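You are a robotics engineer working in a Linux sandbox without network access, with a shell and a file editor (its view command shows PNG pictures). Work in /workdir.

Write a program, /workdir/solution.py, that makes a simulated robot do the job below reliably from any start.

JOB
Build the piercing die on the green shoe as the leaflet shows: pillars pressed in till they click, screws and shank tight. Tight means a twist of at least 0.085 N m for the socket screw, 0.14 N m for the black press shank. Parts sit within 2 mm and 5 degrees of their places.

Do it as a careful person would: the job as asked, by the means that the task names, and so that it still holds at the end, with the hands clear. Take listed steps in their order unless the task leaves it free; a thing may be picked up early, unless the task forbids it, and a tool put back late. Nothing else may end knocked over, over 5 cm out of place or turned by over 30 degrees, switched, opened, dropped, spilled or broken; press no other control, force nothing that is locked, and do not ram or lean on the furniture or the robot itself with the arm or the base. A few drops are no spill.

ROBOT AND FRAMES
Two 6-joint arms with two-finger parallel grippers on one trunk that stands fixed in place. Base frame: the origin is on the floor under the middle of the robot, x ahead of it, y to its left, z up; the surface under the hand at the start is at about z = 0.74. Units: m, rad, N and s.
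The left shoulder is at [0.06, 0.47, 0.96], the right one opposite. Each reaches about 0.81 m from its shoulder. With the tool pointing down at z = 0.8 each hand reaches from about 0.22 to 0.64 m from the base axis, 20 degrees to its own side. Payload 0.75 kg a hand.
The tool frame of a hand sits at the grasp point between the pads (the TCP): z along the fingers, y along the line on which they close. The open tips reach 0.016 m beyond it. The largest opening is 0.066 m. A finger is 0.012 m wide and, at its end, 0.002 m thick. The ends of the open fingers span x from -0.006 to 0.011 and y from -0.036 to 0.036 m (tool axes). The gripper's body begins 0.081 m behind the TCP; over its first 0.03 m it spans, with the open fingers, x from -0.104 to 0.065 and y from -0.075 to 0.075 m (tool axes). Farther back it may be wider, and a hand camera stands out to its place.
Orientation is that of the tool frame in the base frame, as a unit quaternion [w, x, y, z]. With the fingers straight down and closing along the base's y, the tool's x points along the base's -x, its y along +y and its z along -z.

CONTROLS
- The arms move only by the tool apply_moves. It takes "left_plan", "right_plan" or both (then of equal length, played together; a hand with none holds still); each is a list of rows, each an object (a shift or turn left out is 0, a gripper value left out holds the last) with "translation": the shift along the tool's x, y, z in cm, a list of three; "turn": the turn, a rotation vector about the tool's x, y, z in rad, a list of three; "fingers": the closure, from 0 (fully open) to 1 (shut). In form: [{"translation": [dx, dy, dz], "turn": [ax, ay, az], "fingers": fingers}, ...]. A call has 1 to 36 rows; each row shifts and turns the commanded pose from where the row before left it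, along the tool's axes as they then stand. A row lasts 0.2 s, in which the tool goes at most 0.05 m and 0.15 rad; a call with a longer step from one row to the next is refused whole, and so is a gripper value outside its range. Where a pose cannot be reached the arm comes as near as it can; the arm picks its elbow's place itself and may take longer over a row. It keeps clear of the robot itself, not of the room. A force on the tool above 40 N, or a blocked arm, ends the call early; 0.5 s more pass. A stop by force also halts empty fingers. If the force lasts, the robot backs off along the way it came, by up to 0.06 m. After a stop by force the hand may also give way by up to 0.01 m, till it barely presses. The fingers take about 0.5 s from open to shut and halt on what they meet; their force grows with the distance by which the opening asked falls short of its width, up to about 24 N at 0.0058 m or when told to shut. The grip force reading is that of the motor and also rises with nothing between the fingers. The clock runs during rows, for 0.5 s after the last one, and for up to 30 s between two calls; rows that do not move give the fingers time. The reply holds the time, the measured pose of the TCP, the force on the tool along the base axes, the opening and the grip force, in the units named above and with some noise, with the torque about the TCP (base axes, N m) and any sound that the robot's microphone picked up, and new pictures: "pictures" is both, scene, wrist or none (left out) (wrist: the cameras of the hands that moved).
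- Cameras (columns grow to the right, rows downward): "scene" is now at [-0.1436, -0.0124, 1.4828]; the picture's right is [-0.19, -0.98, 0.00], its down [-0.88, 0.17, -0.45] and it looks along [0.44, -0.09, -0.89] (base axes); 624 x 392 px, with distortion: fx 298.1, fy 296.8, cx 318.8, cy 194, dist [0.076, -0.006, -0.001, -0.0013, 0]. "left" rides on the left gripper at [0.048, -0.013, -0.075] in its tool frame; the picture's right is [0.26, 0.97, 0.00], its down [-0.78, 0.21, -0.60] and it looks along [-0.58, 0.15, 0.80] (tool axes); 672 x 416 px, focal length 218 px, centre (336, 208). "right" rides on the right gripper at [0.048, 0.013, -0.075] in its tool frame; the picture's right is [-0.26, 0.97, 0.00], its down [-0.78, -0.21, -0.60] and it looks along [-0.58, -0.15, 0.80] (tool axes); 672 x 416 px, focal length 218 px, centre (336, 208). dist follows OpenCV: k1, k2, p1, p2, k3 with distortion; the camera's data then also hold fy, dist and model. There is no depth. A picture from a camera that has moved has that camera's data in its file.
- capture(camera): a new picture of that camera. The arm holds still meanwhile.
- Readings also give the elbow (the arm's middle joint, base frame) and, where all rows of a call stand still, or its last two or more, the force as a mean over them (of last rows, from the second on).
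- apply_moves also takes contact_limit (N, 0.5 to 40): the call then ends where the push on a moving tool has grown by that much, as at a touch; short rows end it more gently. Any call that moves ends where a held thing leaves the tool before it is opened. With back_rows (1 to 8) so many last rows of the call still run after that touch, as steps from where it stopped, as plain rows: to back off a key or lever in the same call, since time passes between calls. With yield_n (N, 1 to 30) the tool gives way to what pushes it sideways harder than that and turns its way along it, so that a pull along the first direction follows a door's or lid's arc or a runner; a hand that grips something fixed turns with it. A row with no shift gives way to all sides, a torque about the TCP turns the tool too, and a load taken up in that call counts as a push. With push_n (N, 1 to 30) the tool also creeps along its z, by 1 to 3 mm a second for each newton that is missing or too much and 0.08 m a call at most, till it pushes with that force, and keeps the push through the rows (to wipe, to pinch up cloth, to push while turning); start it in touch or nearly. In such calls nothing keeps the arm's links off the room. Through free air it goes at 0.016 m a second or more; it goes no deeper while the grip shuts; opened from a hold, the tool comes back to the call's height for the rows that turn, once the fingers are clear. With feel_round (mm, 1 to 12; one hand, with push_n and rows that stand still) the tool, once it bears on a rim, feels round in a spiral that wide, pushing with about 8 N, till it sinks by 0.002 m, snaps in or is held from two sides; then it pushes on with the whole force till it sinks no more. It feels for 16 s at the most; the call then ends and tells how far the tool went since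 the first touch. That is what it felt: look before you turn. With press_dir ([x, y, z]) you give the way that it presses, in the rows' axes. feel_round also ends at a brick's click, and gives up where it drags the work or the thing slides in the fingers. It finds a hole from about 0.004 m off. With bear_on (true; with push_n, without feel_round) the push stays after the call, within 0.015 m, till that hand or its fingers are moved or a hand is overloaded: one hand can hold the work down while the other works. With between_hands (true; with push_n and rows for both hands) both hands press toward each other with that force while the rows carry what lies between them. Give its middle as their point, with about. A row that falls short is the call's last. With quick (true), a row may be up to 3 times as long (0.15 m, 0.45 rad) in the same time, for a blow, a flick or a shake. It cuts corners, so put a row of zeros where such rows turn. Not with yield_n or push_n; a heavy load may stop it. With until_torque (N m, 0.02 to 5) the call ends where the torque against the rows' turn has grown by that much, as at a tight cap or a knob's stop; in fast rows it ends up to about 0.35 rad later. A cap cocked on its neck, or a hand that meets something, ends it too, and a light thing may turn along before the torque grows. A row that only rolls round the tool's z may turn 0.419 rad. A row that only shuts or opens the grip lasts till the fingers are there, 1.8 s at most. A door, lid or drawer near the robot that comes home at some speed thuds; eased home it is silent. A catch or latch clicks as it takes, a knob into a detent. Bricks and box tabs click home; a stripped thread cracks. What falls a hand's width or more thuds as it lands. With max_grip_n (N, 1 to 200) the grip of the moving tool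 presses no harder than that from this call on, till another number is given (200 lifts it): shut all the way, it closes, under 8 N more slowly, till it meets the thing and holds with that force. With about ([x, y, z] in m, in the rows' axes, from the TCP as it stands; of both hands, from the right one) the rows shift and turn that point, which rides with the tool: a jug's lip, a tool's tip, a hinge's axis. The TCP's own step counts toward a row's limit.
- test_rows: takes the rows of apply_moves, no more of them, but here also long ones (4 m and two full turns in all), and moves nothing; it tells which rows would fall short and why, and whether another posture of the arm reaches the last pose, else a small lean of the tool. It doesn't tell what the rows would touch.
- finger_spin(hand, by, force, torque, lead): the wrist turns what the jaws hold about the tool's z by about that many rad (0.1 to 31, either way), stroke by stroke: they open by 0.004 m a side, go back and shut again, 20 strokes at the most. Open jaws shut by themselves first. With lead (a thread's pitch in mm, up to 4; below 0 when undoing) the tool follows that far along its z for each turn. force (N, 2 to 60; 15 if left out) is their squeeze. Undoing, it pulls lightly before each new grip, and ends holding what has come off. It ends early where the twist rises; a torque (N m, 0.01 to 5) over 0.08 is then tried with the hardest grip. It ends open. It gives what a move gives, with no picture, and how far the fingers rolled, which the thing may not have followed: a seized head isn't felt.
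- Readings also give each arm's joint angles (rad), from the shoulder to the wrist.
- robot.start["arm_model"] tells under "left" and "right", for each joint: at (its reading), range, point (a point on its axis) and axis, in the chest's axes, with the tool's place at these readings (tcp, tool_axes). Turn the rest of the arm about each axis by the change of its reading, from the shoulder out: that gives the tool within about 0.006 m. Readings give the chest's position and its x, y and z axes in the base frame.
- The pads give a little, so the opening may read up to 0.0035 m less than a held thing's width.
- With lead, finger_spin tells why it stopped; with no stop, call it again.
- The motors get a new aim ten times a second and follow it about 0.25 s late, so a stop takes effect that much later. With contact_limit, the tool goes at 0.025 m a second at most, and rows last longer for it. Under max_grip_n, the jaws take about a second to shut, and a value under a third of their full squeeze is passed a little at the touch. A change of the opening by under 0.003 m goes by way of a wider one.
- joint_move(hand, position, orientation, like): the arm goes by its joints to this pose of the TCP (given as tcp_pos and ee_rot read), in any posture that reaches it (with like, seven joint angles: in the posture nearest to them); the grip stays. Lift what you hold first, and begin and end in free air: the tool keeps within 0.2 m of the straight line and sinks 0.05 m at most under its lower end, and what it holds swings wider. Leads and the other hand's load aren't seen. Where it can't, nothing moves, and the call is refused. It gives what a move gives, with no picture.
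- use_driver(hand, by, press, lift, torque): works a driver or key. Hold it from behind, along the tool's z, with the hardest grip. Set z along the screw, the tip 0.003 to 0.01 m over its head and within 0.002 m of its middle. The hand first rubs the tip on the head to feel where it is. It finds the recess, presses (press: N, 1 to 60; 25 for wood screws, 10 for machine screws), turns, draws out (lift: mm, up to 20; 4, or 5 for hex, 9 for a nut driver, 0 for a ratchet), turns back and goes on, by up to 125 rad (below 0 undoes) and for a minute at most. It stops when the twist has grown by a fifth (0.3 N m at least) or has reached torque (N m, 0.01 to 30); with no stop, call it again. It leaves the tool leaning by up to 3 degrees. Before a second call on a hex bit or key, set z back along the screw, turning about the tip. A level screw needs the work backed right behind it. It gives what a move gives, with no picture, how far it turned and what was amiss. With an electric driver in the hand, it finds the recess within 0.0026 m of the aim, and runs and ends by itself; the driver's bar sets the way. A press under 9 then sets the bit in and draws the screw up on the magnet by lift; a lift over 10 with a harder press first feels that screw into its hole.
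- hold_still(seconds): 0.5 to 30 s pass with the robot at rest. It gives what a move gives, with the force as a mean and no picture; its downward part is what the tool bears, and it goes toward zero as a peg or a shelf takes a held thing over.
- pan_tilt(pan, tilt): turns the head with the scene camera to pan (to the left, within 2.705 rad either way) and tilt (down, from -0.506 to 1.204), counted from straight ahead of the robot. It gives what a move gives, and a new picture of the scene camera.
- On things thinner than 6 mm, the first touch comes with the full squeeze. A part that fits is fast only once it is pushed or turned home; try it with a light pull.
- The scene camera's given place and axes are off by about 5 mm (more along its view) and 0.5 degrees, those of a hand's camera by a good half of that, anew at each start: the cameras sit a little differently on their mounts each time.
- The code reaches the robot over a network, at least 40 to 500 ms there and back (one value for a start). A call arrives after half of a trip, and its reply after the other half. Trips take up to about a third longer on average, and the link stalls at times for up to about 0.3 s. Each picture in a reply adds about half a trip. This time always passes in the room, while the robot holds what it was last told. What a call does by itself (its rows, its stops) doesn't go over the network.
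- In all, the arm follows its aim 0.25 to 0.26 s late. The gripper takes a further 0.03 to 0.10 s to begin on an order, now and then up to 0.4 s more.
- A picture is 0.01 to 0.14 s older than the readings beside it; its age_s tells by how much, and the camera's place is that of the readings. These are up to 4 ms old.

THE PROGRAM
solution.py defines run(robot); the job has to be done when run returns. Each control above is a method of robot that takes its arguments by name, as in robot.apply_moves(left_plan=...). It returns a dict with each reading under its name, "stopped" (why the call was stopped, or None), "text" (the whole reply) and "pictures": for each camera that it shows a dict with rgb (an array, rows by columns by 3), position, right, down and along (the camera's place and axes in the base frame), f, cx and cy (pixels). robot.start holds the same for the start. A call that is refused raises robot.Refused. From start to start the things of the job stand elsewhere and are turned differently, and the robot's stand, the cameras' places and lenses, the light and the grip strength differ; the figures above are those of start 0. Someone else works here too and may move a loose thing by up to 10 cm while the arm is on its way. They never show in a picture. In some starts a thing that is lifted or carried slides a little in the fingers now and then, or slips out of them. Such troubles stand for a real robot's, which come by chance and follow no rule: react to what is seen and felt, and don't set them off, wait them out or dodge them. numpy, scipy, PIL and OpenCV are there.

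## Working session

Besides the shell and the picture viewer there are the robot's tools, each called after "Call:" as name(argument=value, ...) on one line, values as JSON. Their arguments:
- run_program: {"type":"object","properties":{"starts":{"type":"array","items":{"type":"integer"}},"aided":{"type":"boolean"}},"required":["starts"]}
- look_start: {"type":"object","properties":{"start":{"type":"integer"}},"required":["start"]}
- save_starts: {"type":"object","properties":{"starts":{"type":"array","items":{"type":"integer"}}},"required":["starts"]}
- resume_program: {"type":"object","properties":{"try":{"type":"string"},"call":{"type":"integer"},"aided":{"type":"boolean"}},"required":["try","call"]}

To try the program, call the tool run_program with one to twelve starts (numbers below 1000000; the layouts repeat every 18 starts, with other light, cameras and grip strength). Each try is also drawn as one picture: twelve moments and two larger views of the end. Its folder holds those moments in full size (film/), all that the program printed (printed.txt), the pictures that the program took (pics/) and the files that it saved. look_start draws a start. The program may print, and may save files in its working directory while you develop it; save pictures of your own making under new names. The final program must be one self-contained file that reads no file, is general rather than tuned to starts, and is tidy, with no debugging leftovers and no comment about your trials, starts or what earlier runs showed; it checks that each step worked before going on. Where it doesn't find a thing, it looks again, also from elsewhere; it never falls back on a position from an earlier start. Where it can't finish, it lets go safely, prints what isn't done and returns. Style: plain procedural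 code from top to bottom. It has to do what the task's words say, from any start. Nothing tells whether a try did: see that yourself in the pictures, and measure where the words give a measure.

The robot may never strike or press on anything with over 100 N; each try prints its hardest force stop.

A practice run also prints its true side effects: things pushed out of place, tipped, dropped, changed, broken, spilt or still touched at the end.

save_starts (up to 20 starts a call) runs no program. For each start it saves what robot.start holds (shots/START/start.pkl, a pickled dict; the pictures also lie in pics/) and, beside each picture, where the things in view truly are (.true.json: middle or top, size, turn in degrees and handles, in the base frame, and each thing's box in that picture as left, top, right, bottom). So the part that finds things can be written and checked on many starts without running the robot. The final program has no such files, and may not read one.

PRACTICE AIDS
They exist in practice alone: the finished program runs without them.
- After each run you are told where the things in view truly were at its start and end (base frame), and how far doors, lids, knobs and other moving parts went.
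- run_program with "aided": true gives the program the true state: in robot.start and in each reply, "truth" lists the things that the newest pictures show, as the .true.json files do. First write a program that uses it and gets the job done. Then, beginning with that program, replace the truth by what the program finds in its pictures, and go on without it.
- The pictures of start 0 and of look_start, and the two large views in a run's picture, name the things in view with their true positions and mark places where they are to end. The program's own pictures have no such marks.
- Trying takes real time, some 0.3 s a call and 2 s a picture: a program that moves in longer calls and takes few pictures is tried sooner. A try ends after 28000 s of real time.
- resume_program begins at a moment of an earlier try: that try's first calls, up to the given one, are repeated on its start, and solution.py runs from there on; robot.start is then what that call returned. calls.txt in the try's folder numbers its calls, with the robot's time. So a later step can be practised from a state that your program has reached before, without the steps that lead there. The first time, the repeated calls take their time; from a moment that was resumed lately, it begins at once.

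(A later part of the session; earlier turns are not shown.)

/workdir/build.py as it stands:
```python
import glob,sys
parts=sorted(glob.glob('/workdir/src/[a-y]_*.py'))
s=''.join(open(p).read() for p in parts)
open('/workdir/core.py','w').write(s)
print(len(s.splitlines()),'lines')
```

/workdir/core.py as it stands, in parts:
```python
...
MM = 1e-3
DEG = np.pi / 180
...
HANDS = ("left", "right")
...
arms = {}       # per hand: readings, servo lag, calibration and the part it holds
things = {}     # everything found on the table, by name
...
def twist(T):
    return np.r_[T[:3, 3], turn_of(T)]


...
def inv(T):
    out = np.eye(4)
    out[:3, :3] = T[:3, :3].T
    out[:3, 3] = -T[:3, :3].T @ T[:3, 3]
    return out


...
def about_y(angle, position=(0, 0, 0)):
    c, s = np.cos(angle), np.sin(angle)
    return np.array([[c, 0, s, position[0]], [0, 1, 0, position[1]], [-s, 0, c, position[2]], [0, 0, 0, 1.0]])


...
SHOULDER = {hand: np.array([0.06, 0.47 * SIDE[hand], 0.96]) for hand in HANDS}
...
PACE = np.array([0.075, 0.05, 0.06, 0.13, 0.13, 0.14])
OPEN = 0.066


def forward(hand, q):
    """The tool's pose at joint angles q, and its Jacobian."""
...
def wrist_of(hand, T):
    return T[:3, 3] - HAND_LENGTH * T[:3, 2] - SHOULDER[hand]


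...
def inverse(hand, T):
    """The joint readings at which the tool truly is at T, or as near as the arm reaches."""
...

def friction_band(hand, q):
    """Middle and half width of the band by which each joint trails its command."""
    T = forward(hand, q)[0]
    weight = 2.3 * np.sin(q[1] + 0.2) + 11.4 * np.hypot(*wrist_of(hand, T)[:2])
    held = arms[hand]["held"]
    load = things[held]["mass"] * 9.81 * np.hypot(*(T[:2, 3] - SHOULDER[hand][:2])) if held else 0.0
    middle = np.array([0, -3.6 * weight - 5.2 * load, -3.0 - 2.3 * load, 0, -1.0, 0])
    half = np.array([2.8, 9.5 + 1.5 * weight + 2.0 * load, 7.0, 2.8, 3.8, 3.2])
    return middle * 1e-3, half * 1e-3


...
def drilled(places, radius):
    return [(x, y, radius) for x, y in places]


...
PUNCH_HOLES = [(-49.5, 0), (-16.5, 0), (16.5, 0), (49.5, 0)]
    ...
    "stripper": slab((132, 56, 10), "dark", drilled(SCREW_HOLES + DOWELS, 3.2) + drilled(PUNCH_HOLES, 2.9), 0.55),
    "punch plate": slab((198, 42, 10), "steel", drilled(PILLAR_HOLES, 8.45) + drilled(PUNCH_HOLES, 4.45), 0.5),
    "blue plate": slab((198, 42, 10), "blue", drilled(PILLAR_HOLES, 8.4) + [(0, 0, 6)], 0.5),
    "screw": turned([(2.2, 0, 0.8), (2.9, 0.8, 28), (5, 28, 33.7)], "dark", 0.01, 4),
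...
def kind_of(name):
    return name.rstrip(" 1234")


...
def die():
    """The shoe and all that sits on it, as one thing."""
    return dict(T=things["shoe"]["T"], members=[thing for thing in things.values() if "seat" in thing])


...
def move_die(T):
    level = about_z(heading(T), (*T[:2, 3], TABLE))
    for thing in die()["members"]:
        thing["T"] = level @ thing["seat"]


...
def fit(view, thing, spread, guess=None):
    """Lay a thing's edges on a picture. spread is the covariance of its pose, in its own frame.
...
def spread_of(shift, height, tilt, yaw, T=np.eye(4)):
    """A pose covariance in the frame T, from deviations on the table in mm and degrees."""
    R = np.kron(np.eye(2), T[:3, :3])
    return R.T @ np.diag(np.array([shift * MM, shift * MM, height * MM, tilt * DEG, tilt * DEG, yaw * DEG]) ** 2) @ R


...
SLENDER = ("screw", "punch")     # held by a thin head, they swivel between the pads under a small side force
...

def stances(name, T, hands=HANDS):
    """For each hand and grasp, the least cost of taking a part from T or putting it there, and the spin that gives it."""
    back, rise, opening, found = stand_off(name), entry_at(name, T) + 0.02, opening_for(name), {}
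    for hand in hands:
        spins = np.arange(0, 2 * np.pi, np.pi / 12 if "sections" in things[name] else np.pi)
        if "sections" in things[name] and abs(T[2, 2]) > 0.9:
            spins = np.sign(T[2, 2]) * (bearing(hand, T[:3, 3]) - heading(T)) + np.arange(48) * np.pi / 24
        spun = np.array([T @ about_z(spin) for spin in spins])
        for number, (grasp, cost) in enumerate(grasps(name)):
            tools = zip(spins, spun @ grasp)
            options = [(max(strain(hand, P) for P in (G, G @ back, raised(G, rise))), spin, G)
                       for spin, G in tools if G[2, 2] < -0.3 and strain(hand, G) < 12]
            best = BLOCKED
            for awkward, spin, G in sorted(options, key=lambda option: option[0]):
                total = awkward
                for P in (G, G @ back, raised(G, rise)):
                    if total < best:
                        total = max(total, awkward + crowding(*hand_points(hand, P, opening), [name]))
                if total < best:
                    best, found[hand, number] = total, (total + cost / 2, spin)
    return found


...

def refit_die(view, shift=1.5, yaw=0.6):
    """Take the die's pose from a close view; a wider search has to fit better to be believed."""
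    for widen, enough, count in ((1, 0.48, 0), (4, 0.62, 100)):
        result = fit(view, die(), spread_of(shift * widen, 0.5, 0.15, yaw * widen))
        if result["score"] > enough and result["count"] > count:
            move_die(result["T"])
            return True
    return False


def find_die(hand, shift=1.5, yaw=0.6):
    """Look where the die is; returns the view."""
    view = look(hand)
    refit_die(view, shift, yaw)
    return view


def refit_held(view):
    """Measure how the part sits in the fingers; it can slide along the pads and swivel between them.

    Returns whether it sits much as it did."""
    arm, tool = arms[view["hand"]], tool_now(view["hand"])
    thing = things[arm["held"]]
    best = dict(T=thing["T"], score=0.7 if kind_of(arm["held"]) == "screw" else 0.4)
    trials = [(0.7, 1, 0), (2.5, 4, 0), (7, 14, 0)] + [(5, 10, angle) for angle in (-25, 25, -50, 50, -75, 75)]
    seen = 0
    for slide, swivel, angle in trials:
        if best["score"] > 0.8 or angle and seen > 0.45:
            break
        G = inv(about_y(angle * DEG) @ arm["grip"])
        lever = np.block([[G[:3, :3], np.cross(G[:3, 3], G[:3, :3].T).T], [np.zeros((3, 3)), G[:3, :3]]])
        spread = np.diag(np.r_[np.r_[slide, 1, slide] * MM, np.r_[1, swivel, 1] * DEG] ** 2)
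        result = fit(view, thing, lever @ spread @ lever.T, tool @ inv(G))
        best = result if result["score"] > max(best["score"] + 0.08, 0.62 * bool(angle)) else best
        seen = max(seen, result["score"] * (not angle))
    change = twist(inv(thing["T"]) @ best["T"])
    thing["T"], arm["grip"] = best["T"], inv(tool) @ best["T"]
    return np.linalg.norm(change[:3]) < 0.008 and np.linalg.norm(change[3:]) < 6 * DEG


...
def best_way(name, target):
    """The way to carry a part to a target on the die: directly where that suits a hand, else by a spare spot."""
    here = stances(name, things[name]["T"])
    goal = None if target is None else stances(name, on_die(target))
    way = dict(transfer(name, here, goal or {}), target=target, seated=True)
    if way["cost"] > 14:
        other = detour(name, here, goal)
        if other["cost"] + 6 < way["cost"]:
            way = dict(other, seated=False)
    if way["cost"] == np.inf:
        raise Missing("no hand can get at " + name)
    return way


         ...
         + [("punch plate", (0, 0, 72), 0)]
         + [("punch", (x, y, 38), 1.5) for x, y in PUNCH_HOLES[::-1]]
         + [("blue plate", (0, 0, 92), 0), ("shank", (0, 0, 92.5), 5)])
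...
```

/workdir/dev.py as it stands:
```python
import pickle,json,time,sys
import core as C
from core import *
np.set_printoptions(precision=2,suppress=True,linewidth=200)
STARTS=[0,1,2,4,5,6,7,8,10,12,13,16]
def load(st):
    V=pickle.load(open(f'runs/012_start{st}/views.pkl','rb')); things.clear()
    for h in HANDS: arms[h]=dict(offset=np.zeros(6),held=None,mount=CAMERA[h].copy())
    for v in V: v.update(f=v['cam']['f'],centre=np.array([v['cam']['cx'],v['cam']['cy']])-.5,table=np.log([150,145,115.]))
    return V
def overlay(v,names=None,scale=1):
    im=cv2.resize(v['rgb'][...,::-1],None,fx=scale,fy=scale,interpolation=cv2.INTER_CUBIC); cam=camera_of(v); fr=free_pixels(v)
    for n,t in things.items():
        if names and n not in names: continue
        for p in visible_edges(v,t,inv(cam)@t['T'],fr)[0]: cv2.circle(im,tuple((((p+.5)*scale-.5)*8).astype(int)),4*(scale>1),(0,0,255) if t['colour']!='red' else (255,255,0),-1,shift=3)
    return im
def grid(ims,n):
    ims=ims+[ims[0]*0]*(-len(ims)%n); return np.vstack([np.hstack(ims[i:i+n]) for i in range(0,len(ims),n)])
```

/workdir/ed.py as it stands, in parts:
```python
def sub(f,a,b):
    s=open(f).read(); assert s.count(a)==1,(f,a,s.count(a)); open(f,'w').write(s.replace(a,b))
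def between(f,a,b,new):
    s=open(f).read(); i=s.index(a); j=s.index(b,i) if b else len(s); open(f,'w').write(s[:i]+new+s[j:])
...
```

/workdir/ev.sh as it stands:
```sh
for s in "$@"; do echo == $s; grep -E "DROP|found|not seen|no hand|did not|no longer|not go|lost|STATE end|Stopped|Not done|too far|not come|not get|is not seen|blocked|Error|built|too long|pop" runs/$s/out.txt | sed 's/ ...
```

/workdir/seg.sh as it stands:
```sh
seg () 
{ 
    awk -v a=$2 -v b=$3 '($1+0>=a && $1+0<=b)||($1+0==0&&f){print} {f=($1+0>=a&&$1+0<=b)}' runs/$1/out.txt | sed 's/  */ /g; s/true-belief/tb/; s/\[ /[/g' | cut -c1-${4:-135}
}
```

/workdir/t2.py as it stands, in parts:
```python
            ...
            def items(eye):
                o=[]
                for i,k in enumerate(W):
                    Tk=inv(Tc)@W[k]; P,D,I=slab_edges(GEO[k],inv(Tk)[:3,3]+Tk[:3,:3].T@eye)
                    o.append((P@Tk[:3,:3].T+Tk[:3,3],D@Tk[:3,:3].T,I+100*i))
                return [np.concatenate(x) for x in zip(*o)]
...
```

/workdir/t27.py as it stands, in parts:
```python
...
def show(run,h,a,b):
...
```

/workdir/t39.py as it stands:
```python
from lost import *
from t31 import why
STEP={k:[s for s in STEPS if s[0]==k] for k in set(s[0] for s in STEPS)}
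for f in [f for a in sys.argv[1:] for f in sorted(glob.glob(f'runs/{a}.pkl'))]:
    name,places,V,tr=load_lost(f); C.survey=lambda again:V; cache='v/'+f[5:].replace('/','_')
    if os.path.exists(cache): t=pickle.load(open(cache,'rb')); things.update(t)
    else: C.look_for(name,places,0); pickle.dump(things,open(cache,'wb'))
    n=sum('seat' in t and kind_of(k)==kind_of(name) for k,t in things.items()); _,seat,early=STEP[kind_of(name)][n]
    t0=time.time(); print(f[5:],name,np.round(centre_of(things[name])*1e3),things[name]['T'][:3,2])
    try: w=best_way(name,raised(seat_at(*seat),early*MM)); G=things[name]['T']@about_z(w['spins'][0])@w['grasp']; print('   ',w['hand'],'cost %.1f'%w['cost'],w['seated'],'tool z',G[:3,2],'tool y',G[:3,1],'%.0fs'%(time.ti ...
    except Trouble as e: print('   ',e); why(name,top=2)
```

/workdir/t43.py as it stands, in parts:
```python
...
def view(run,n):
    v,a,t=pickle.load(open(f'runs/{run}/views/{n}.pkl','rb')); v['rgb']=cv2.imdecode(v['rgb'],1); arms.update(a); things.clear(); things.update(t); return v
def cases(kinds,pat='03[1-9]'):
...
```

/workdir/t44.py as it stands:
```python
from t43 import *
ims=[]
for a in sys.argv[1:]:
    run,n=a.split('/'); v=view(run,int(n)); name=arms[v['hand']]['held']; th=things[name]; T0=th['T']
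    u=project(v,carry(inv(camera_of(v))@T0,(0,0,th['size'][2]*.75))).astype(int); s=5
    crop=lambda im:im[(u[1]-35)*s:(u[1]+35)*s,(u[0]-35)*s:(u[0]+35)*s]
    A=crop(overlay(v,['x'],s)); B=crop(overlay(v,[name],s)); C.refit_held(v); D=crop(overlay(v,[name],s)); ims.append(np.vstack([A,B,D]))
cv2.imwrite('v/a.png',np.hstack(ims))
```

View /workdir/v/a.png

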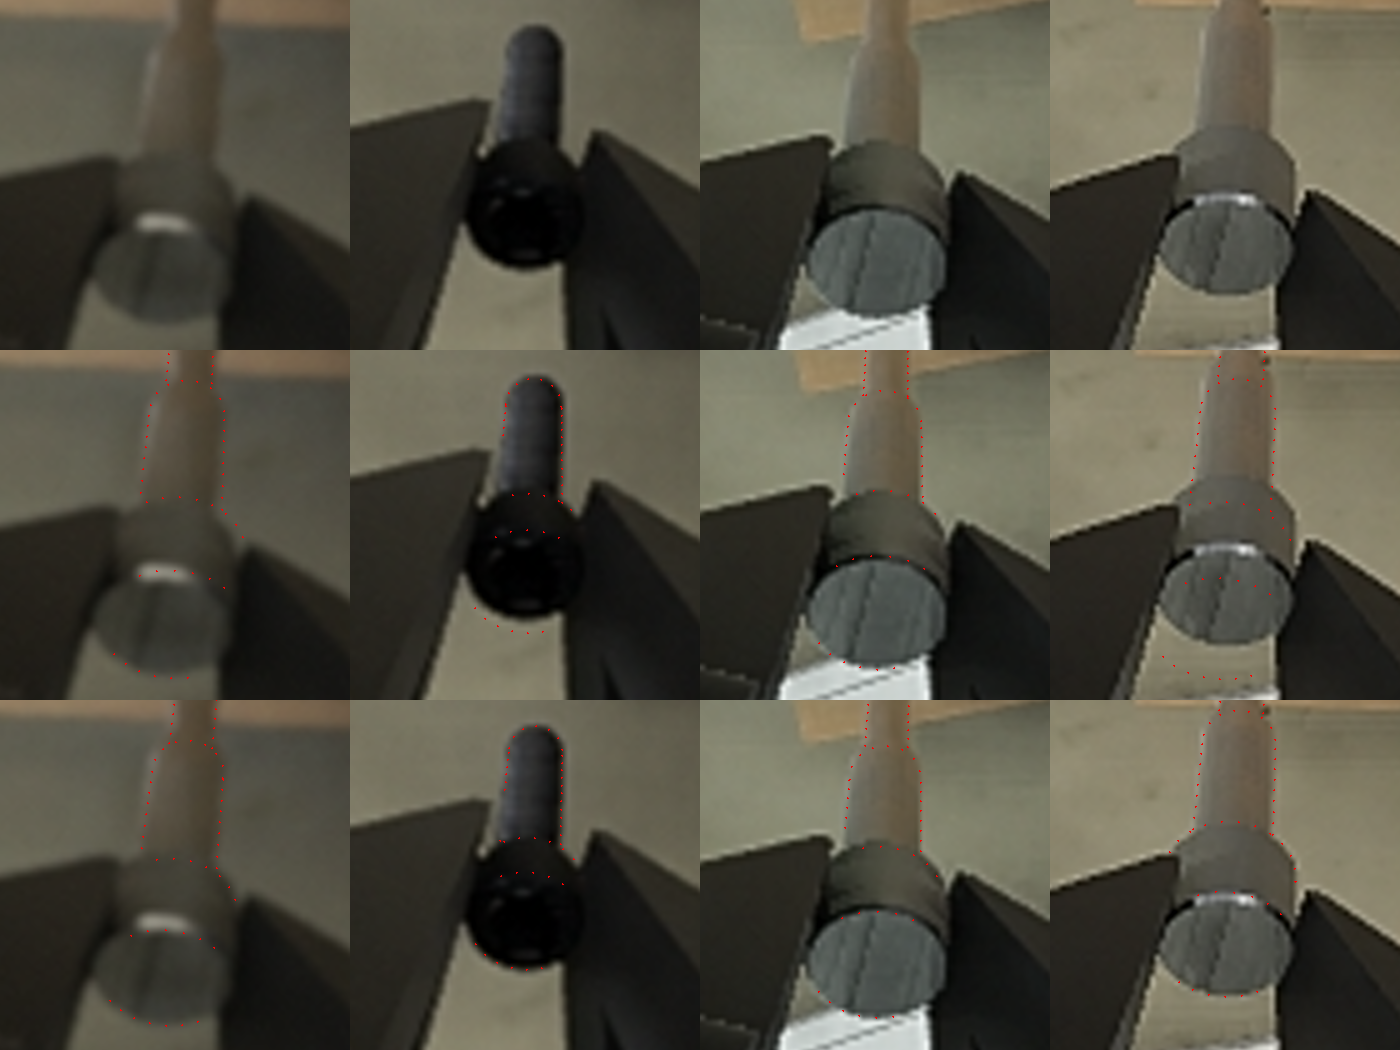

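```bash
cd /workdir; cat > t45.py <<'E'
from t43 import *
kind=sys.argv[1]
CS=[(run,n) for run,n,ch,tb,base in cases([kind])][::2]
VS=[]
for run,n in CS:
    v=view(run,n); VS.append((v,{h:dict(a) for h,a in arms.items()},dict(things)))
def score(sec):
    s=[];dz=[]
    for v,a,t in VS:
        arms.update(a); things.clear(); things.update(t); arm=arms[v['hand']]; name=arm['held']
        th=things[name]=dict(t[name],sections=np.array(sec)*MM)
        G=inv(arm['grip']); lever=np.block([[G[:3,:3],np.cross(G[:3,3],G[:3,:3].T).T],[np.zeros((3,3)),G[:3,:3]]])
        o=[]
        for slide,sw in((.7,1),(3,2)):
            sp=np.diag(np.r_[np.r_[slide,1,slide]*MM,np.r_[1,sw,1]*DEG]**2); o.append(fit(v,th,lever@sp@lever.T))
        s.append([r['score'] for r in o]); dz.append((inv(th['T'])@o[1]['T'])[2,3]*1e3)
    s=np.array(s); print(sec,'%.3f %.3f'%tuple(s.mean(0)),'dz',np.percentile(dz,[10,50,90]),flush=True)
if kind=='punch':
    b=[(1.8,0,1),(2.5,1,21),(4,21,44)]
    for top in ([(6.3,44,54)],[(6.3,44,53.3),(5.6,53.3,54)],[(6.3,44,53.3)],[(6.0,44,54)],[(6,44,53.4),(5.4,53.4,54)],[(6,44,53.5)],[(6.3,44.6,53.3),(5.6,53.3,54)],[(6.15,44,53.5)]): score(b+top)
    for b in ([(1.8,0,1),(2.5,1,21),(3.8,21,44)],[(1.8,0,1),(2.4,1,21),(3.9,21.7,44)],[(1.8,0,1),(2.5,1,22),(3.9,23,44)]): score(b+[(6.15,44,53.5)])
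else:
    b=[(2.2,0,.8),(2.9,.8,28)]
    for top in ([(5,28,33.7)],[(5,28,33),(4.3,33,33.7)],[(5,28,33)],[(4.8,28,33.7)],[(4.8,28,33.2)],[(4.8,28.5,33.2)],[(5,28,32.5)]): score(b+top)
E
python t45.py punch & python t45.py screw > v/s.txt; wait; cat v/s.txt
```

```text
[(1.8, 0, 1), (2.5, 1, 21), (4, 21, 44), (6.3, 44, 54)] 0.725 0.730 dz [-1.2 -0.1  0.8]
[(1.8, 0, 1), (2.5, 1, 21), (4, 21, 44), (6.3, 44, 53.3), (5.6, 53.3, 54)] 0.674 0.708 dz [0.6 1.2 2.2]
[(1.8, 0, 1), (2.5, 1, 21), (4, 21, 44), (6.3, 44, 53.3)] 0.721 0.720 dz [-0.8  0.7  1.4]
[(1.8, 0, 1), (2.5, 1, 21), (4, 21, 44), (6.0, 44, 54)] 0.699 0.711 dz [-0.6  0.2  1.1]
[(1.8, 0, 1), (2.5, 1, 21), (4, 21, 44), (6, 44, 53.4), (5.4, 53.4, 54)] 0.612 0.656 dz [0.4 1.7 2.5]
[(1.8, 0, 1), (2.5, 1, 21), (4, 21, 44), (6, 44, 53.5)] 0.673 0.689 dz [-0.5  0.5  1.7]
[(1.8, 0, 1), (2.5, 1, 21), (4, 21, 44), (6.3, 44.6, 53.3), (5.6, 53.3, 54)] 0.658 0.690 dz [0.6 1.2 2.1]
[(1.8, 0, 1), (2.5, 1, 21), (4, 21, 44), (6.15, 44, 53.5)] 0.694 0.716 dz [-0.6  0.7  1.6]
[(1.8, 0, 1), (2.5, 1, 21), (3.8, 21, 44), (6.15, 44, 53.5)] 0.694 0.715 dz [-0.5  0.8  1.7]
[(1.8, 0, 1), (2.4, 1, 21), (3.9, 21.7, 44), (6.15, 44, 53.5)] 0.701 0.714 dz [-0.7  0.6  1.7]
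[(1.8, 0, 1), (2.5, 1, 22), (3.9, 23, 44), (6.15, 44, 53.5)] 0.677 0.694 dz [-0.7  0.6  1.8]
[(2.2, 0, 0.8), (2.9, 0.8, 28), (5, 28, 33.7)] 0.860 0.878 dz [-1.  -0.1  0.4]
[(2.2, 0, 0.8), (2.9, 0.8, 28), (5, 28, 33), (4.3, 33, 33.7)] 0.792 0.805 dz [-0.5  0.5  1.3]
[(2.2, 0, 0.8), (2.9, 0.8, 28), (5, 28, 33)] 0.875 0.879 dz [-0.7  0.2  1. ]
[(2.2, 0, 0.8), (2.9, 0.8, 28), (4.8, 28, 33.7)] 0.884 0.902 dz [-1.   0.1  0.9]
[(2.2, 0, 0.8), (2.9, 0.8, 28), (4.8, 28, 33.2)] 0.888 0.895 dz [-0.5  0.7  1.2]
[(2.2, 0, 0.8), (2.9, 0.8, 28), (4.8, 28.5, 33.2)] 0.851 0.864 dz [-0.5  0.4  1.2]
[(2.2, 0, 0.8), (2.9, 0.8, 28), (5, 28, 32.5)] 0.845 0.865 dz [-0.5  0.6  1.6]
```

```bash
cd /workdir; cat ed.py; python - <<'E'
from ed import *
sub(G,"""        spread = np.diag(np.r_[np.r_[slide, 1, slide] * MM, np.r_[1, swivel, 1] * DEG] ** 2)
""","""        spread = np.diag(np.r_[np.r_[slide, 1, slide] * MM, np.r_[1, swivel, 1] * DEG] ** 2)
        if kind_of(arm["held"]) in SLENDER:      # too small to tell a slide along the line of sight
            spread[:3, :3] = (np.outer(G[2, :3], G[2, :3]) * slide ** 2 + np.eye(3) * 0.5) * MM ** 2
""")
E
python build.py; python t43.py punch screw
```

```text
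def sub(f,a,b):
    s=open(f).read(); assert s.count(a)==1,(f,a,s.count(a)); open(f,'w').write(s.replace(a,b))
def between(f,a,b,new):
    s=open(f).read(); i=s.index(a); j=s.index(b,i) if b else len(s); open(f,'w').write(s[:i]+new+s[j:])
A,B,Cc,D,E,F,G,H,I=['/workdir/src/'+x+'.py' for x in('a_head','b_arm','c_parts','d_see','e_map','f_plan','g_hands','h_carry','i_job')]
1895 lines
031_start39 511 punch 4 0.71/23 0.61/23 0.92/22 real [-0.3 -0.4  0.4] left [-5.8 -5.5 -4.3]
031_start45 640 punch 4 0.48/57 0.28/67 0.50/20 real [-0.7  0.3  0.5] left [ 5.8 14.6 -5.7]
031_start49 575 punch 4 0.65/20 0.71/17 0.99/20 real [ 0.   0.6 -0.2] left [ 3.8 -3.2 -6.3]
034_start0 485 punch 4 0.65/70 0.82/74 real [-0.4 -0.5 -4.8] left [1.  0.3 0.4]
170 [0.8 1.4 1.7 8.4]
```

```bash
cd /workdir; python t44.py 031_start39/511 031_start49/575 031_start45/640 031_start49/449; grep -E "pick_up punch [0-9]" runs/03[1-5]*/out.txt | awk '{print $(NF-1),$NF}' | sort | uniq -c | sort -k3 -n
```

```text
      5 lean -35
     24 lean 0
     12 lean 5
     16 lean 10
      8 lean 15
      7 lean 20
      6 lean 25
      1 lean 30
      2 lean 35
```

View /workdir/v/a.png

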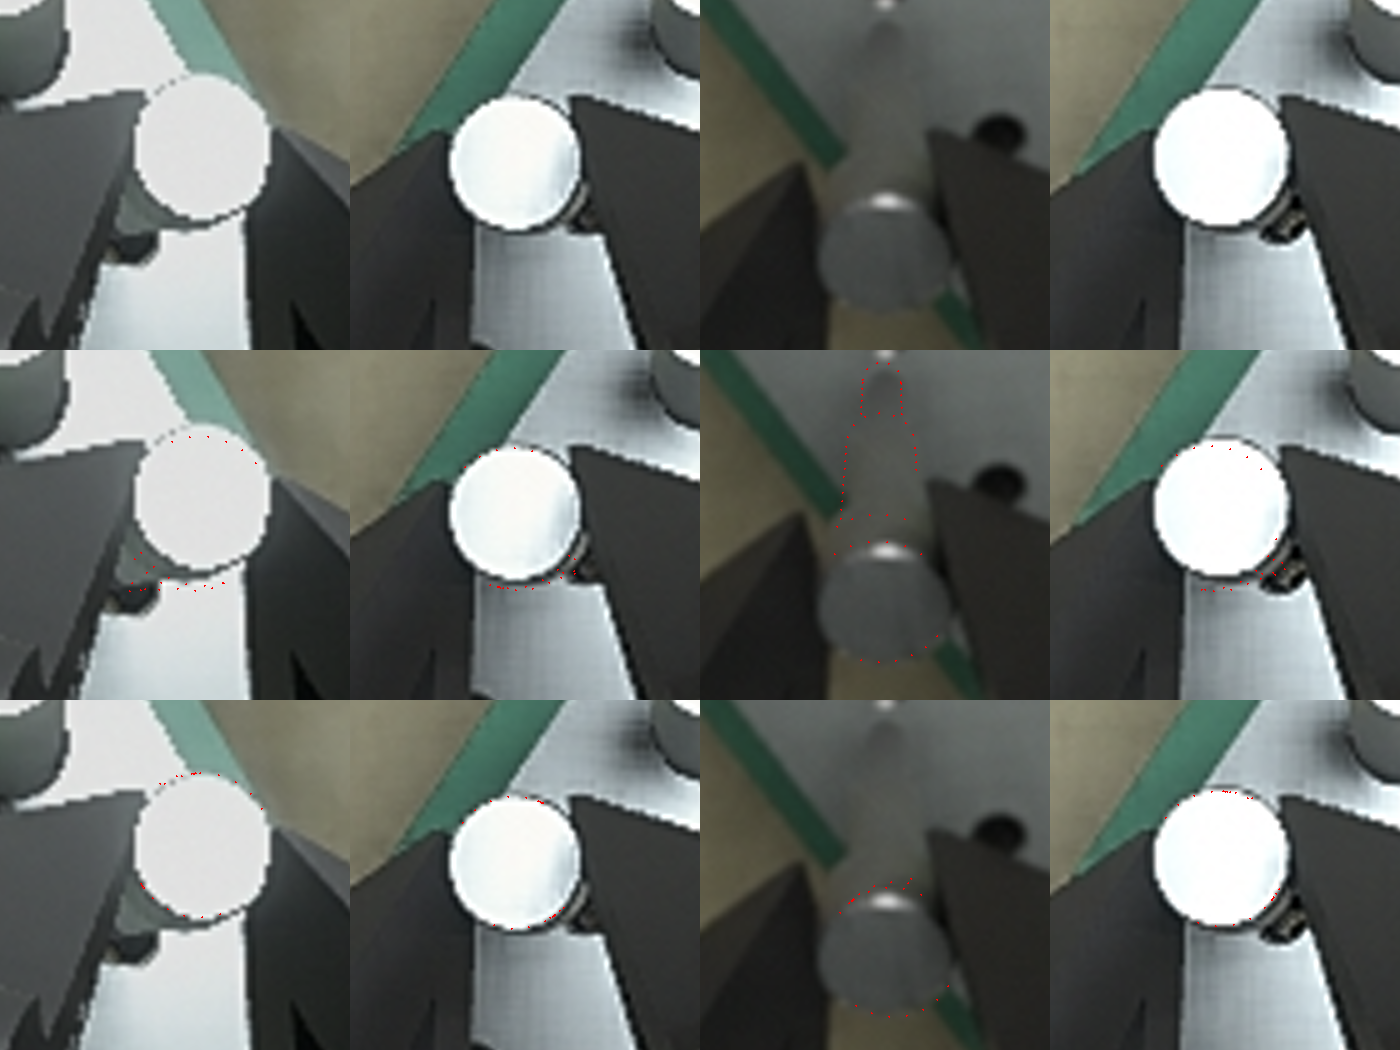

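```bash
cd /workdir; python - <<'E'
from ed import *
between(G,"    seen = 0\n    for slide","    change = twist(inv(thing","""    seen, count = 0, None
    for slide, swivel, angle in trials:
        if best["score"] > 0.8 or angle and seen > 0.45 or seen > 0.45 and count < 30:
            break
        G = inv(about_y(angle * DEG) @ arm["grip"])
        lever = np.block([[G[:3, :3], np.cross(G[:3, 3], G[:3, :3].T).T], [np.zeros((3, 3)), G[:3, :3]]])
        spread = np.diag(np.r_[np.r_[slide, 1, slide] * MM, np.r_[1, swivel, 1] * DEG] ** 2)
        if kind_of(arm["held"]) in SLENDER:      # too small to tell a slide along the line of sight
            spread[:3, :3] = (np.outer(G[2, :3], G[2, :3]) * slide ** 2 + np.eye(3) * 0.5) * MM ** 2
        result = fit(view, thing, lever @ spread @ lever.T, tool @ inv(G))
        count = count or result["count"] + 1
        if not angle:
            result["score"] *= min(1.2 * result["count"] / count, 1)
            seen = max(seen, result["score"])
        best = result if result["score"] > max(best["score"] + 0.08, 0.62 * bool(angle)) else best
""")
E
python build.py; python t43.py punch screw & python t43.py spring pillar shank 'die plate' stripper 'punch plate' 'blue plate' > v/s.txt; wait; cat v/s.txt
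```

```text
1898 lines
034_start0 485 punch 4 0.65/70 0.82/73 real [-0.4 -0.5 -4.8] left [1.  0.3 0.4]
170 [0.8 1.3 1.6 2.2]
031_start49 308 pillar 2 0.67/143 0.77/136 0.66/122 real [ 0.7  0.9 -0. ] left [-1.5  0.7  2.7]
033_start62 37 spring 1 0.72/87 0.97/85 real [ 0.5  1.7 -0.5] left [ 1.2 -1.7 -2.4]
033_start70 215 stripper 0.89/313 real [  0.4   0.1 -34.6] left [-0.4  0.  34.6]
033_start70 252 stripper 0.91/314 real [ -0.6  -1.9 -24.3] left [ 0.3  1.5 24. ]
034_start2 613 shank 0.63/137 0.74/137 0.74/137 real [-0.1 -0.4 -0.5] left [ 1.3  3.4 -0.5]
034_start70 40 spring 1 0.61/88 0.69/94 0.93/93 real [  0.8  -0.6 -14. ] left [ 0.4  0.1 -0.2]
034_start81 364 pillar 1 0.57/143 0.67/136 0.68/137 real [ 1.2 -0.2  0.4] left [-0.3 -5.  -0.6]
035_start101 466 spring 1 0.55/106 0.49/117 0.85/109 real [ -0.6   2.4 -15.4] left [0.2 0.4 0.6]
035_start107 546 pillar 2 0.55/206 0.65/214 0.57/215 real [-0.7 -0.6 -0.3] left [ 2.7  1.1 -1.5]
329 [0.8 1.4 1.8 3.6]
```

```bash
cd /workdir; python - <<'E'
from ed import *
sub(G,"""        if kind_of(arm["held"]) in SLENDER:      # too small to tell a slide along the line of sight
""","""        if "sections" in thing:     # a round part slides along its axis
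""")
E
python build.py; python t43.py spring shank & python t43.py pillar > v/s.txt; wait; cat v/s.txt
```

```text
1898 lines
034_start70 40 spring 1 0.70/86 0.80/93 0.86/93 real [  0.8  -0.6 -14. ] left [-0.6  0.8  1.5]
035_start101 466 spring 1 0.58/107 0.50/114 0.80/108 real [ -0.6   2.4 -15.4] left [-0.1  0.   1.1]
116 [0.9 1.4 1.9 2.2]
034_start81 364 pillar 1 0.57/142 0.64/136 0.66/136 real [ 1.2 -0.2  0.4] left [-0.3 -4.8 -0.6]
56 [0.9 1.9 2.5 3.6]
```

```bash
cd /workdir; cat > t46.py <<'E'
"""die fits with few points"""
from t43 import *
R=[]
for f in sorted(glob.glob('runs/03[3-9]_start*/out.txt')):
    run=f.split('/')[1]; L=open(f).read().split('\n'); good=[]; few=[]
    for l in L:
        m=re.search(r'^\s*(\d+).*fit die s([\d.]+) n(\d+)(.*?)\[(.*?)\] true-belief \[(.*?)\]',l)
        if m:
            n,s,c=int(m.group(1)),float(m.group(2)),int(m.group(3)); ch=np.array(m.group(5).split(),float); tb=np.array(m.group(6).split(),float)[:2]
            (good if c>150 else few).append((n,s,c,ch,tb))
    if not good: continue
    base=np.median([g[4] for g in good],0)
    for n,s,c,ch,tb in few:
        R.append((run,n,s,c,ch,tb-base,tb-base+ch[:2]))
if __name__=='__main__':
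  ok=[r for r in R if np.linalg.norm(r[6])<2.5]
  print(len(R),len(ok),'before',np.percentile([np.linalg.norm(r[6]) for r in ok],[50,90,99]),'after',np.percentile([np.linalg.norm(r[5]) for r in ok],[50,90,99]))
  for r in R:
    if np.linalg.norm(r[4][:2])>2 or abs(r[4][2])>1: print(*r)
E
python t46.py
```

```text
91 77 before [0.6 1.1 1.9] after [0.5 1.5 6.7]
033_start62 437 0.97 44 [-2.8 -0.3  0.   0.  -0.  -0.4] [-0.6  0. ] [-3.4 -0.3]
033_start62 576 0.99 44 [-2.6 -0.1  0.1  0.  -0.  -0.6] [-0.6  0.2] [-3.2  0.1]
033_start70 255 0.82 37 [-4.   0.   0.1  0.   0.   0.2] [-2.7 -5. ] [-6.7 -5. ]
035_start100 706 0.86 42 [-5.3  0.2  0.6] [5.3 0. ] [0.  0.2]
035_start105 192 1.0 41 [ 4.7 -0.1  0.1] [-5.4 -0.7] [-0.7 -0.8]
035_start90 656 0.99 43 [-7.4  0.4 -0.3] [7.8 0.1] [0.4 0.5]
035_start90 667 0.95 43 [-7.4  0.4  0.5] [15.2 -0.3] [7.8 0.1]
035_start90 745 0.96 33 [10.  -0.5  0. ] [7.4 0. ] [17.4 -0.5]
035_start99 232 1.0 33 [ 6.4 -0.   0.2] [-6.3  0.6] [0.1 0.6]
```

```bash
cd /workdir; python - <<'E'
from ed import *
between(G,"def refit_die(","def find_die(",'''def refit_die(view, shift=1.5, yaw=0.6):
    """Take the die's pose from a close view; the farther off it is found, the better it has to show."""
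    for widen, enough in ((1, 0.48), (4, 0.62)):
        result = fit(view, die(), spread_of(shift * widen, 0.5, 0.15, yaw * widen))
        near = np.linalg.norm((result["T"] - things["shoe"]["T"])[:3, 3]) < 2 * shift * MM
        if result["score"] > enough and (near or result["count"] > 100):
            move_die(result["T"])
            return True
    return False


''')
sub(Cc,"drilled(PUNCH_HOLES, 4.45), 0.5)","drilled(PUNCH_HOLES, 4.45), 0.6)")
sub(Cc,"[(0, 0, 6)], 0.5)","[(0, 0, 6)], 0.6)")
sub(I,'[("punch", (x, y, 38), 1.5)','[("punch", (x, y, 38), 0.5)')
sub(B,'''def friction_band(hand, q):
    """Middle and half width of the band by which each joint trails its command."""
    T = forward(hand, q)[0]
    weight = 2.3 * np.sin(q[1] + 0.2) + 11.4 * np.hypot(*wrist_of(hand, T)[:2])
    held = arms[hand]["held"]
    load = things[held]["mass"] * 9.81 * np.hypot(*(T[:2, 3] - SHOULDER[hand][:2])) if held else 0.0
''','''def moments(hand, q, mass):
    """The moments on the shoulder of the arm's own weight and of a mass in its hand."""
    T = forward(hand, q)[0]
    return (2.3 * np.sin(q[1] + 0.2) + 11.4 * np.hypot(*wrist_of(hand, T)[:2]),
            mass * 9.81 * np.hypot(*(T[:2, 3] - SHOULDER[hand][:2])))


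def friction_band(hand, q):
    """Middle and half width of the band by which each joint trails its command."""
    held = arms[hand]["held"]
    weight, load = moments(hand, q, things[held]["mass"] if held else 0.0)
''')
sub(B,"OPEN = 0.066\n","OPEN = 0.066\nEASY_LIFT = 11.0    # the moment that a shoulder raises with ease, in N m; it stalls at some 11.6\n")
sub(F,'''def stances(name, T, hands=HANDS):
    """For each hand and grasp, the least cost of taking a part from T or putting it there, and the spin that gives it."""
''','''def stances(name, T, hands=HANDS, lifting=False):
    """For each hand and grasp, the least cost of putting a part at T or lifting it from there, and the spin for it."""
''')
sub(F,'''                total = awkward
''','''                if lifting:
                    awkward += 50 * max(sum(moments(hand, inverse(hand, G), things[name]["mass"])) - EASY_LIFT, 0) ** 2
                total = awkward
''')
sub(H,'''here = stances(name, things[name]["T"])''','''here = stances(name, things[name]["T"], lifting=True)''')
E
python build.py; cat t24.py | head -30; python t39.py '035_start*/lost_*' 2>&1 | cut -c1-170 | head -120
```

```text
1907 lines
"""dry run of the planner on the found maps"""
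from dev import *
def desc(w):
    if w['cost']==np.inf: return 'NONE'
    lean=np.arctan2(w['grasp'][0,2],-w['grasp'][2,2])/DEG; T=things[w['name']]['T']@about_z(w['spins'][0])@w['grasp']
    return '%s %s c%.1f lean %.0f'%(w['name'],w['hand'][0],w['cost'],lean)+('' if w.get('seated') else ' -> %s%s'%(np.round(w['target'][:2,3],2),'' if w['target'][2,2]>.9 else ' lying'))
for st in [int(a) for a in sys.argv[1:]]:
    a,t,tt=pickle.load(open(f'v/found{st}.pkl','rb')); arms.update(a); things.clear(); things.update(t); table_top.update(tt); t0=time.process_time()
    things['base']['T']=pose((-.006,0,TABLE))
    for n in things: things[n].update({k:v for k,v in KINDS[kind_of(n)].items()})
    home=things['shoe']['T']; shift=work_shift(); H=dowel_holds(shift); out=[]
    print('==',st,home[:2,3],'shift',shift[:2],[round(np.arccos(-T[2,2])/DEG) for T in H.values()],in_the_way(shift))
    try:
        for k in range(6):
            b=in_the_way(shift)
            if not b: break
            w=best_way(b[0],None); out.append(desc(w)); things[b[0]]['T']=w['target']
        move_die(pose(shift)@home)
        for kind,seat,early in STEPS:
            seat=seat_at(*seat); tg=raised(seat,early*MM); names=[n for n,t in things.items() if kind_of(n)==kind and 'seat' not in t]
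            if len(names)>1:
                goal=stances(names[0],things['shoe']['T']@tg); names.sort(key=lambda n:transfer(n,stances(n,things[n]['T']),goal)['cost'])
            for k in range(3):
                w=best_way(names[0],tg); out.append(desc(w))
                if w['seated']: break
                things[names[0]]['T']=w['target']
            join_die(names[0],seat)
        sh=(home-things['shoe']['T'])[:3,3]; out.append('push %s'%[round(np.arccos(-handhold(h,(-80*SIDE[h],-62,12),0,0,sh*[1,0,0])[2,2])/DEG) for h in HANDS])
    except Trouble as e: out.append('TROUBLE %s'%e)
    print(' | '.join(out),'%.0fs'%(time.process_time()-t0))
035_start100/lost_149.pkl die plate [380.  34. 767.] [-0.  0.  1.]
    left cost 7.4 True tool z [-0.   -0.09 -1.  ] tool y [ 1.   -0.07  0.  ] 1s
035_start100/lost_207.pkl die plate [381.  31. 767.] [-0.  0.  1.]
    right cost 7.2 True tool z [ 0.04  0.5  -0.87] tool y [-1.    0.08 -0.  ] 1s
035_start100/lost_262.pkl die plate [380.  29. 767.] [-0.  0.  1.]
    left cost 4.7 True tool z [-0.01 -0.17 -0.98] tool y [ 1.   -0.08  0.  ] 1s
035_start100/lost_337.pkl stripper [483. 148. 756.] [-0.05 -0.17  0.98]
    left cost 0.3 True tool z [ 0.03  0.08 -1.  ] tool y [ 0.98 -0.18  0.02] 1s
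035_start100/lost_666.pkl punch plate [ 436. -247.  765.] [-0.01 -0.    1.  ]
    right cost 0.4 True tool z [ 0.02  0.09 -1.  ] tool y [-0.99  0.12 -0.01] 1s
035_start100/lost_723.pkl punch plate [735. -30. 750.] [0.56 0.04 0.83]
    no hand can get at punch plate
035_start100/lost_754.pkl punch plate [ 547. -260.  751.] [ 0.92 -0.11  0.37]
    no hand can get at punch plate
035_start100/lost_782.pkl punch plate [ 741. -143.  751.] [0.58 0.04 0.81]
    no hand can get at punch plate
035_start100/lost_810.pkl punch plate [729.  29. 761.] [0.53 0.04 0.85]
    no hand can get at punch plate
035_start100/lost_838.pkl punch plate [729.  51. 759.] [0.54 0.04 0.84]
    no hand can get at punch plate
Traceback (most recent call last):
  File "/workdir/t39.py", line 7, in <module>
    else: C.look_for(name,places,0); pickle.dump(things,open(cache,'wb'))
          ~~~~~~~~~~^^^^^^^^^^^^^^^
  File "/workdir/core.py", line 1559, in look_for
    raise Missing("not seen: " + name)
core.Missing: not seen: punch plate
```

```bash
cd /workdir; bash ev.sh 035_start100 | cut -c1-150; . seg.sh; seg 035_start100 1 40 | grep -E "leaflet|shoe"; seg 035_start100 176 192 150
```

```text
== 035_start100
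 146  422    DROP die plate 0.84
 180  557    found die plate [380.  34. 767.] tilt 0 tb [0.1 3.3 0.1] z[0.762, 0.773] tilt 0 yaw -94.0
die plate does not come free
 238  752    found die plate [381.  31. 767.] tilt 0 tb [-0.5  3.3  0.1] z[0.762, 0.773] tilt 0 yaw -94.0
die plate does not come free
 293  931    found die plate [380.  29. 767.] tilt 0 tb [ 0.2  3.1 -0.3] z[0.762, 0.773] tilt 0 yaw -94.0
 334 1012    DROP stripper 0.56
 368 1144    found stripper [483. 148. 756.] tilt 10 tb [-0.8  3.9  0.5] z[0.74, 0.774] tilt 10 yaw -100.0
 663 1810    DROP punch plate 0.21
 696 1938    found punch plate [ 436. -247.  765.] tilt 0 tb [ 1.4  3.2 -0.3] z[0.76, 0.77] tilt 0 yaw -97.0
 754 2129    found punch plate [727.  45. 761.] tilt 32 tb [-400.4  -56.3   55. ] z[0.761, 0.871] tilt 33 yaw -73.0
no hand can get at punch plate
 782 2262    found punch plate [ 746. -142.  761.] tilt 38 tb [-419.   130.8   55.2] z[0.761, 0.871] tilt 33 yaw -73.0
no hand can get at punch plate
 810 2396    found punch plate [ 509. -249.  756.] tilt 52 tb [-182.3  238.4   60.5] z[0.761, 0.871] tilt 33 yaw -73.0
no hand can get at punch plate
 838 2526    found punch plate [731.  57. 748.] tilt 33 tb [-403.7  -68.1   68.1] z[0.761, 0.871] tilt 33 yaw -73.0
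no hand can get at punch plate
not seen: punch plate
 894 2786    found punch plate [728. -40. 760.] tilt 44 tb [-400.6   29.1   56.4] z[0.761, 0.871] tilt 33 yaw -73.0
no hand can get at punch plate
 922 2917    found punch plate [ 742. -144.  751.] tilt 37 tb [-414.6  133.2   65. ] z[0.761, 0.871] tilt 33 yaw -73.0
no hand can get at punch plate
Stopped: punch plate could not be put in its place. Not done: punch plate, punch, punch, punch, punch, blue plate, shank.
 922 2917  == STATE end
 30 118 shoe [549. -4. 751.] 
 30 118 leaflet [830. -40. 873.] 
 180 557 found die plate [380. 34. 767.] tilt 0 tb [0.1 3.3 0.1] z[0.762, 0.773] tilt 0 yaw -94.0
 180 557 pick_up die plate right c2.9 lean 15
 183 584 fit die plate s0.98 n245 [0.1 0.4 -0.5 -0. -0. 0. ] tb [0. 2.9 0.6] z[0.762, 0.773] tilt 0 yaw -94.0
 183 584 = settle 2.7
 187 591 draw_out right [380. 34.1 760.9]
 188 593 = move [-36. 24.2 23.8] tilt 1.2 F[18. 24. -22.] tz-0.05 o55.7
 189 594 # apply_moves stopped in row 2 (right hand): the force on the tool passed its limit at 40 N (the readings are from after the []
 189 594 = stir 1.0 -5.0 [-34.4 23.7 22.3] tilt 1.5 F[2. 3. -2.] tz0.02 o55.7
 190 595 = move [-34.4 24.4 24.3] tilt 1.5 F[17. 23. -14.] tz0.12 o55.7
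 191 598 = stir 1.0 -5.0 [-33.6 24.1 25.1] tilt 1.8 F[-4. -3. -10.] tz-0.05 o55.7
 192 599 = move [-32.6 22.4 22.5] tilt 1.8 F[7. 8. -14.] tz-0.02 o55.7
```

```bash
cd /workdir; . seg.sh; seg 035_start97 111 125 150; echo; bash ev.sh 035_start107 | cut -c1-150
```

```text
 111 402 found die plate [331. 204. 772.] tilt 11 tb [-4. -1.7 -0.8] z[0.76, 0.783] tilt 12 yaw -96.0
 111 402 pick_up die plate left c0.5 lean -5
 114 430 fit die plate s0.97 n249 [-0.5 -0.6 -0.6 0. -0. -0.1] tb [-3.5 -1.2 -0.2] z[0.76, 0.783] tilt 12 yaw -96.0
 114 430 = settle 1.9
 117 436 draw_out left [331.6 203. 765.9]
 118 438 = move [-161.1 -22.7 45.9] tilt 11.5 F[-1. 1. -16.] tz-0.05 o55.7
 119 438 held die plate 0.93 [-0. -0.3 -0.5 0. 0. -0. ] tb [-3.4 -1.2 0.3] z[0.78, 0.804] tilt 12 yaw -96.0
 119 438 set_down left [0. 0. 22.] True
 120 441 # apply_moves stopped in row 8 (left hand): the held thing left the tool; the commanded pose is now the measured one []
die plate slipped out of the fingers
 120 441 look_for die plate 0
 120 441 survey 0

== 035_start107
  63  222    DROP die plate 0.65
  97  351    found die plate [325.  59. 768.] tilt 1 tb [ 0.1 -3.4 -0.8] z[0.762, 0.773] tilt 0 yaw 13.0
die plate did not come between the fingers
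 138  512    found die plate [325.  60. 768.] tilt 1 tb [-0.4 -3.7 -1.4] z[0.762, 0.773] tilt 0 yaw 13.0
die plate did not come between the fingers
 179  658    found die plate [326.  59. 768.] tilt 0 tb [-0.6 -2.6 -1.4] z[0.762, 0.773] tilt 0 yaw 13.0
 212  727    DROP stripper 0.66
 245  855    found stripper [384.  64. 767.] tilt 18 tb [-0.4 -3.3  0.3] z[0.741, 0.794] tilt 18 yaw -78.0
 664 1745    DROP punch plate 0.80
 697 1874    found punch plate [ 463. -102.  751.] tilt 3 tb [-0.6 -4.9 -0.6] z[0.74, 0.76] tilt 177 yaw -70.0
the way of the right arm is blocked
 932 2399    DROP blue plate 0.93
 966 2529    found blue plate [455. -64. 744.] tilt 1 tb [-1.9 -4.6  0.6] z[0.74, 0.75] tilt 0 yaw -93.0
blue plate does not come free
1025 2728    found blue plate [449. -67. 745.] tilt 0 tb [-1.7 -3.9  0.4] z[0.74, 0.75] tilt 0 yaw -94.0
the way of the right arm is blocked
1146 2962  == STATE end
The die is built.
```

```bash
cd /workdir; . seg.sh; bash ev.sh 035_start99 | cut -c1-150
```

```text
== 035_start99
 106  340    DROP die plate 0.99
 140  480    found die plate [385.  14. 767.] tilt 0 tb [-1.1 -1.5 -0.5] z[0.762, 0.773] tilt 0 yaw -66.0
 186  587    DROP stripper 0.64
 219  724    found stripper [423. 124. 755.] tilt 9 tb [-0.8 -1.4  1. ] z[0.74, 0.772] tilt 9 yaw -79.0
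stripper did not come between the fingers
 324 1051    found stripper [366.  -4. 779.] tilt 1 tb [-1.4 -1.8  0.6] z[0.773, 0.786] tilt 1 yaw -87.0
    if r['time_s']-S.get('t_step',r['time_s'])>S.get('cap',420) or r['time_s']>3600: raise SystemExit('step too long')
SystemExit: step too long
```

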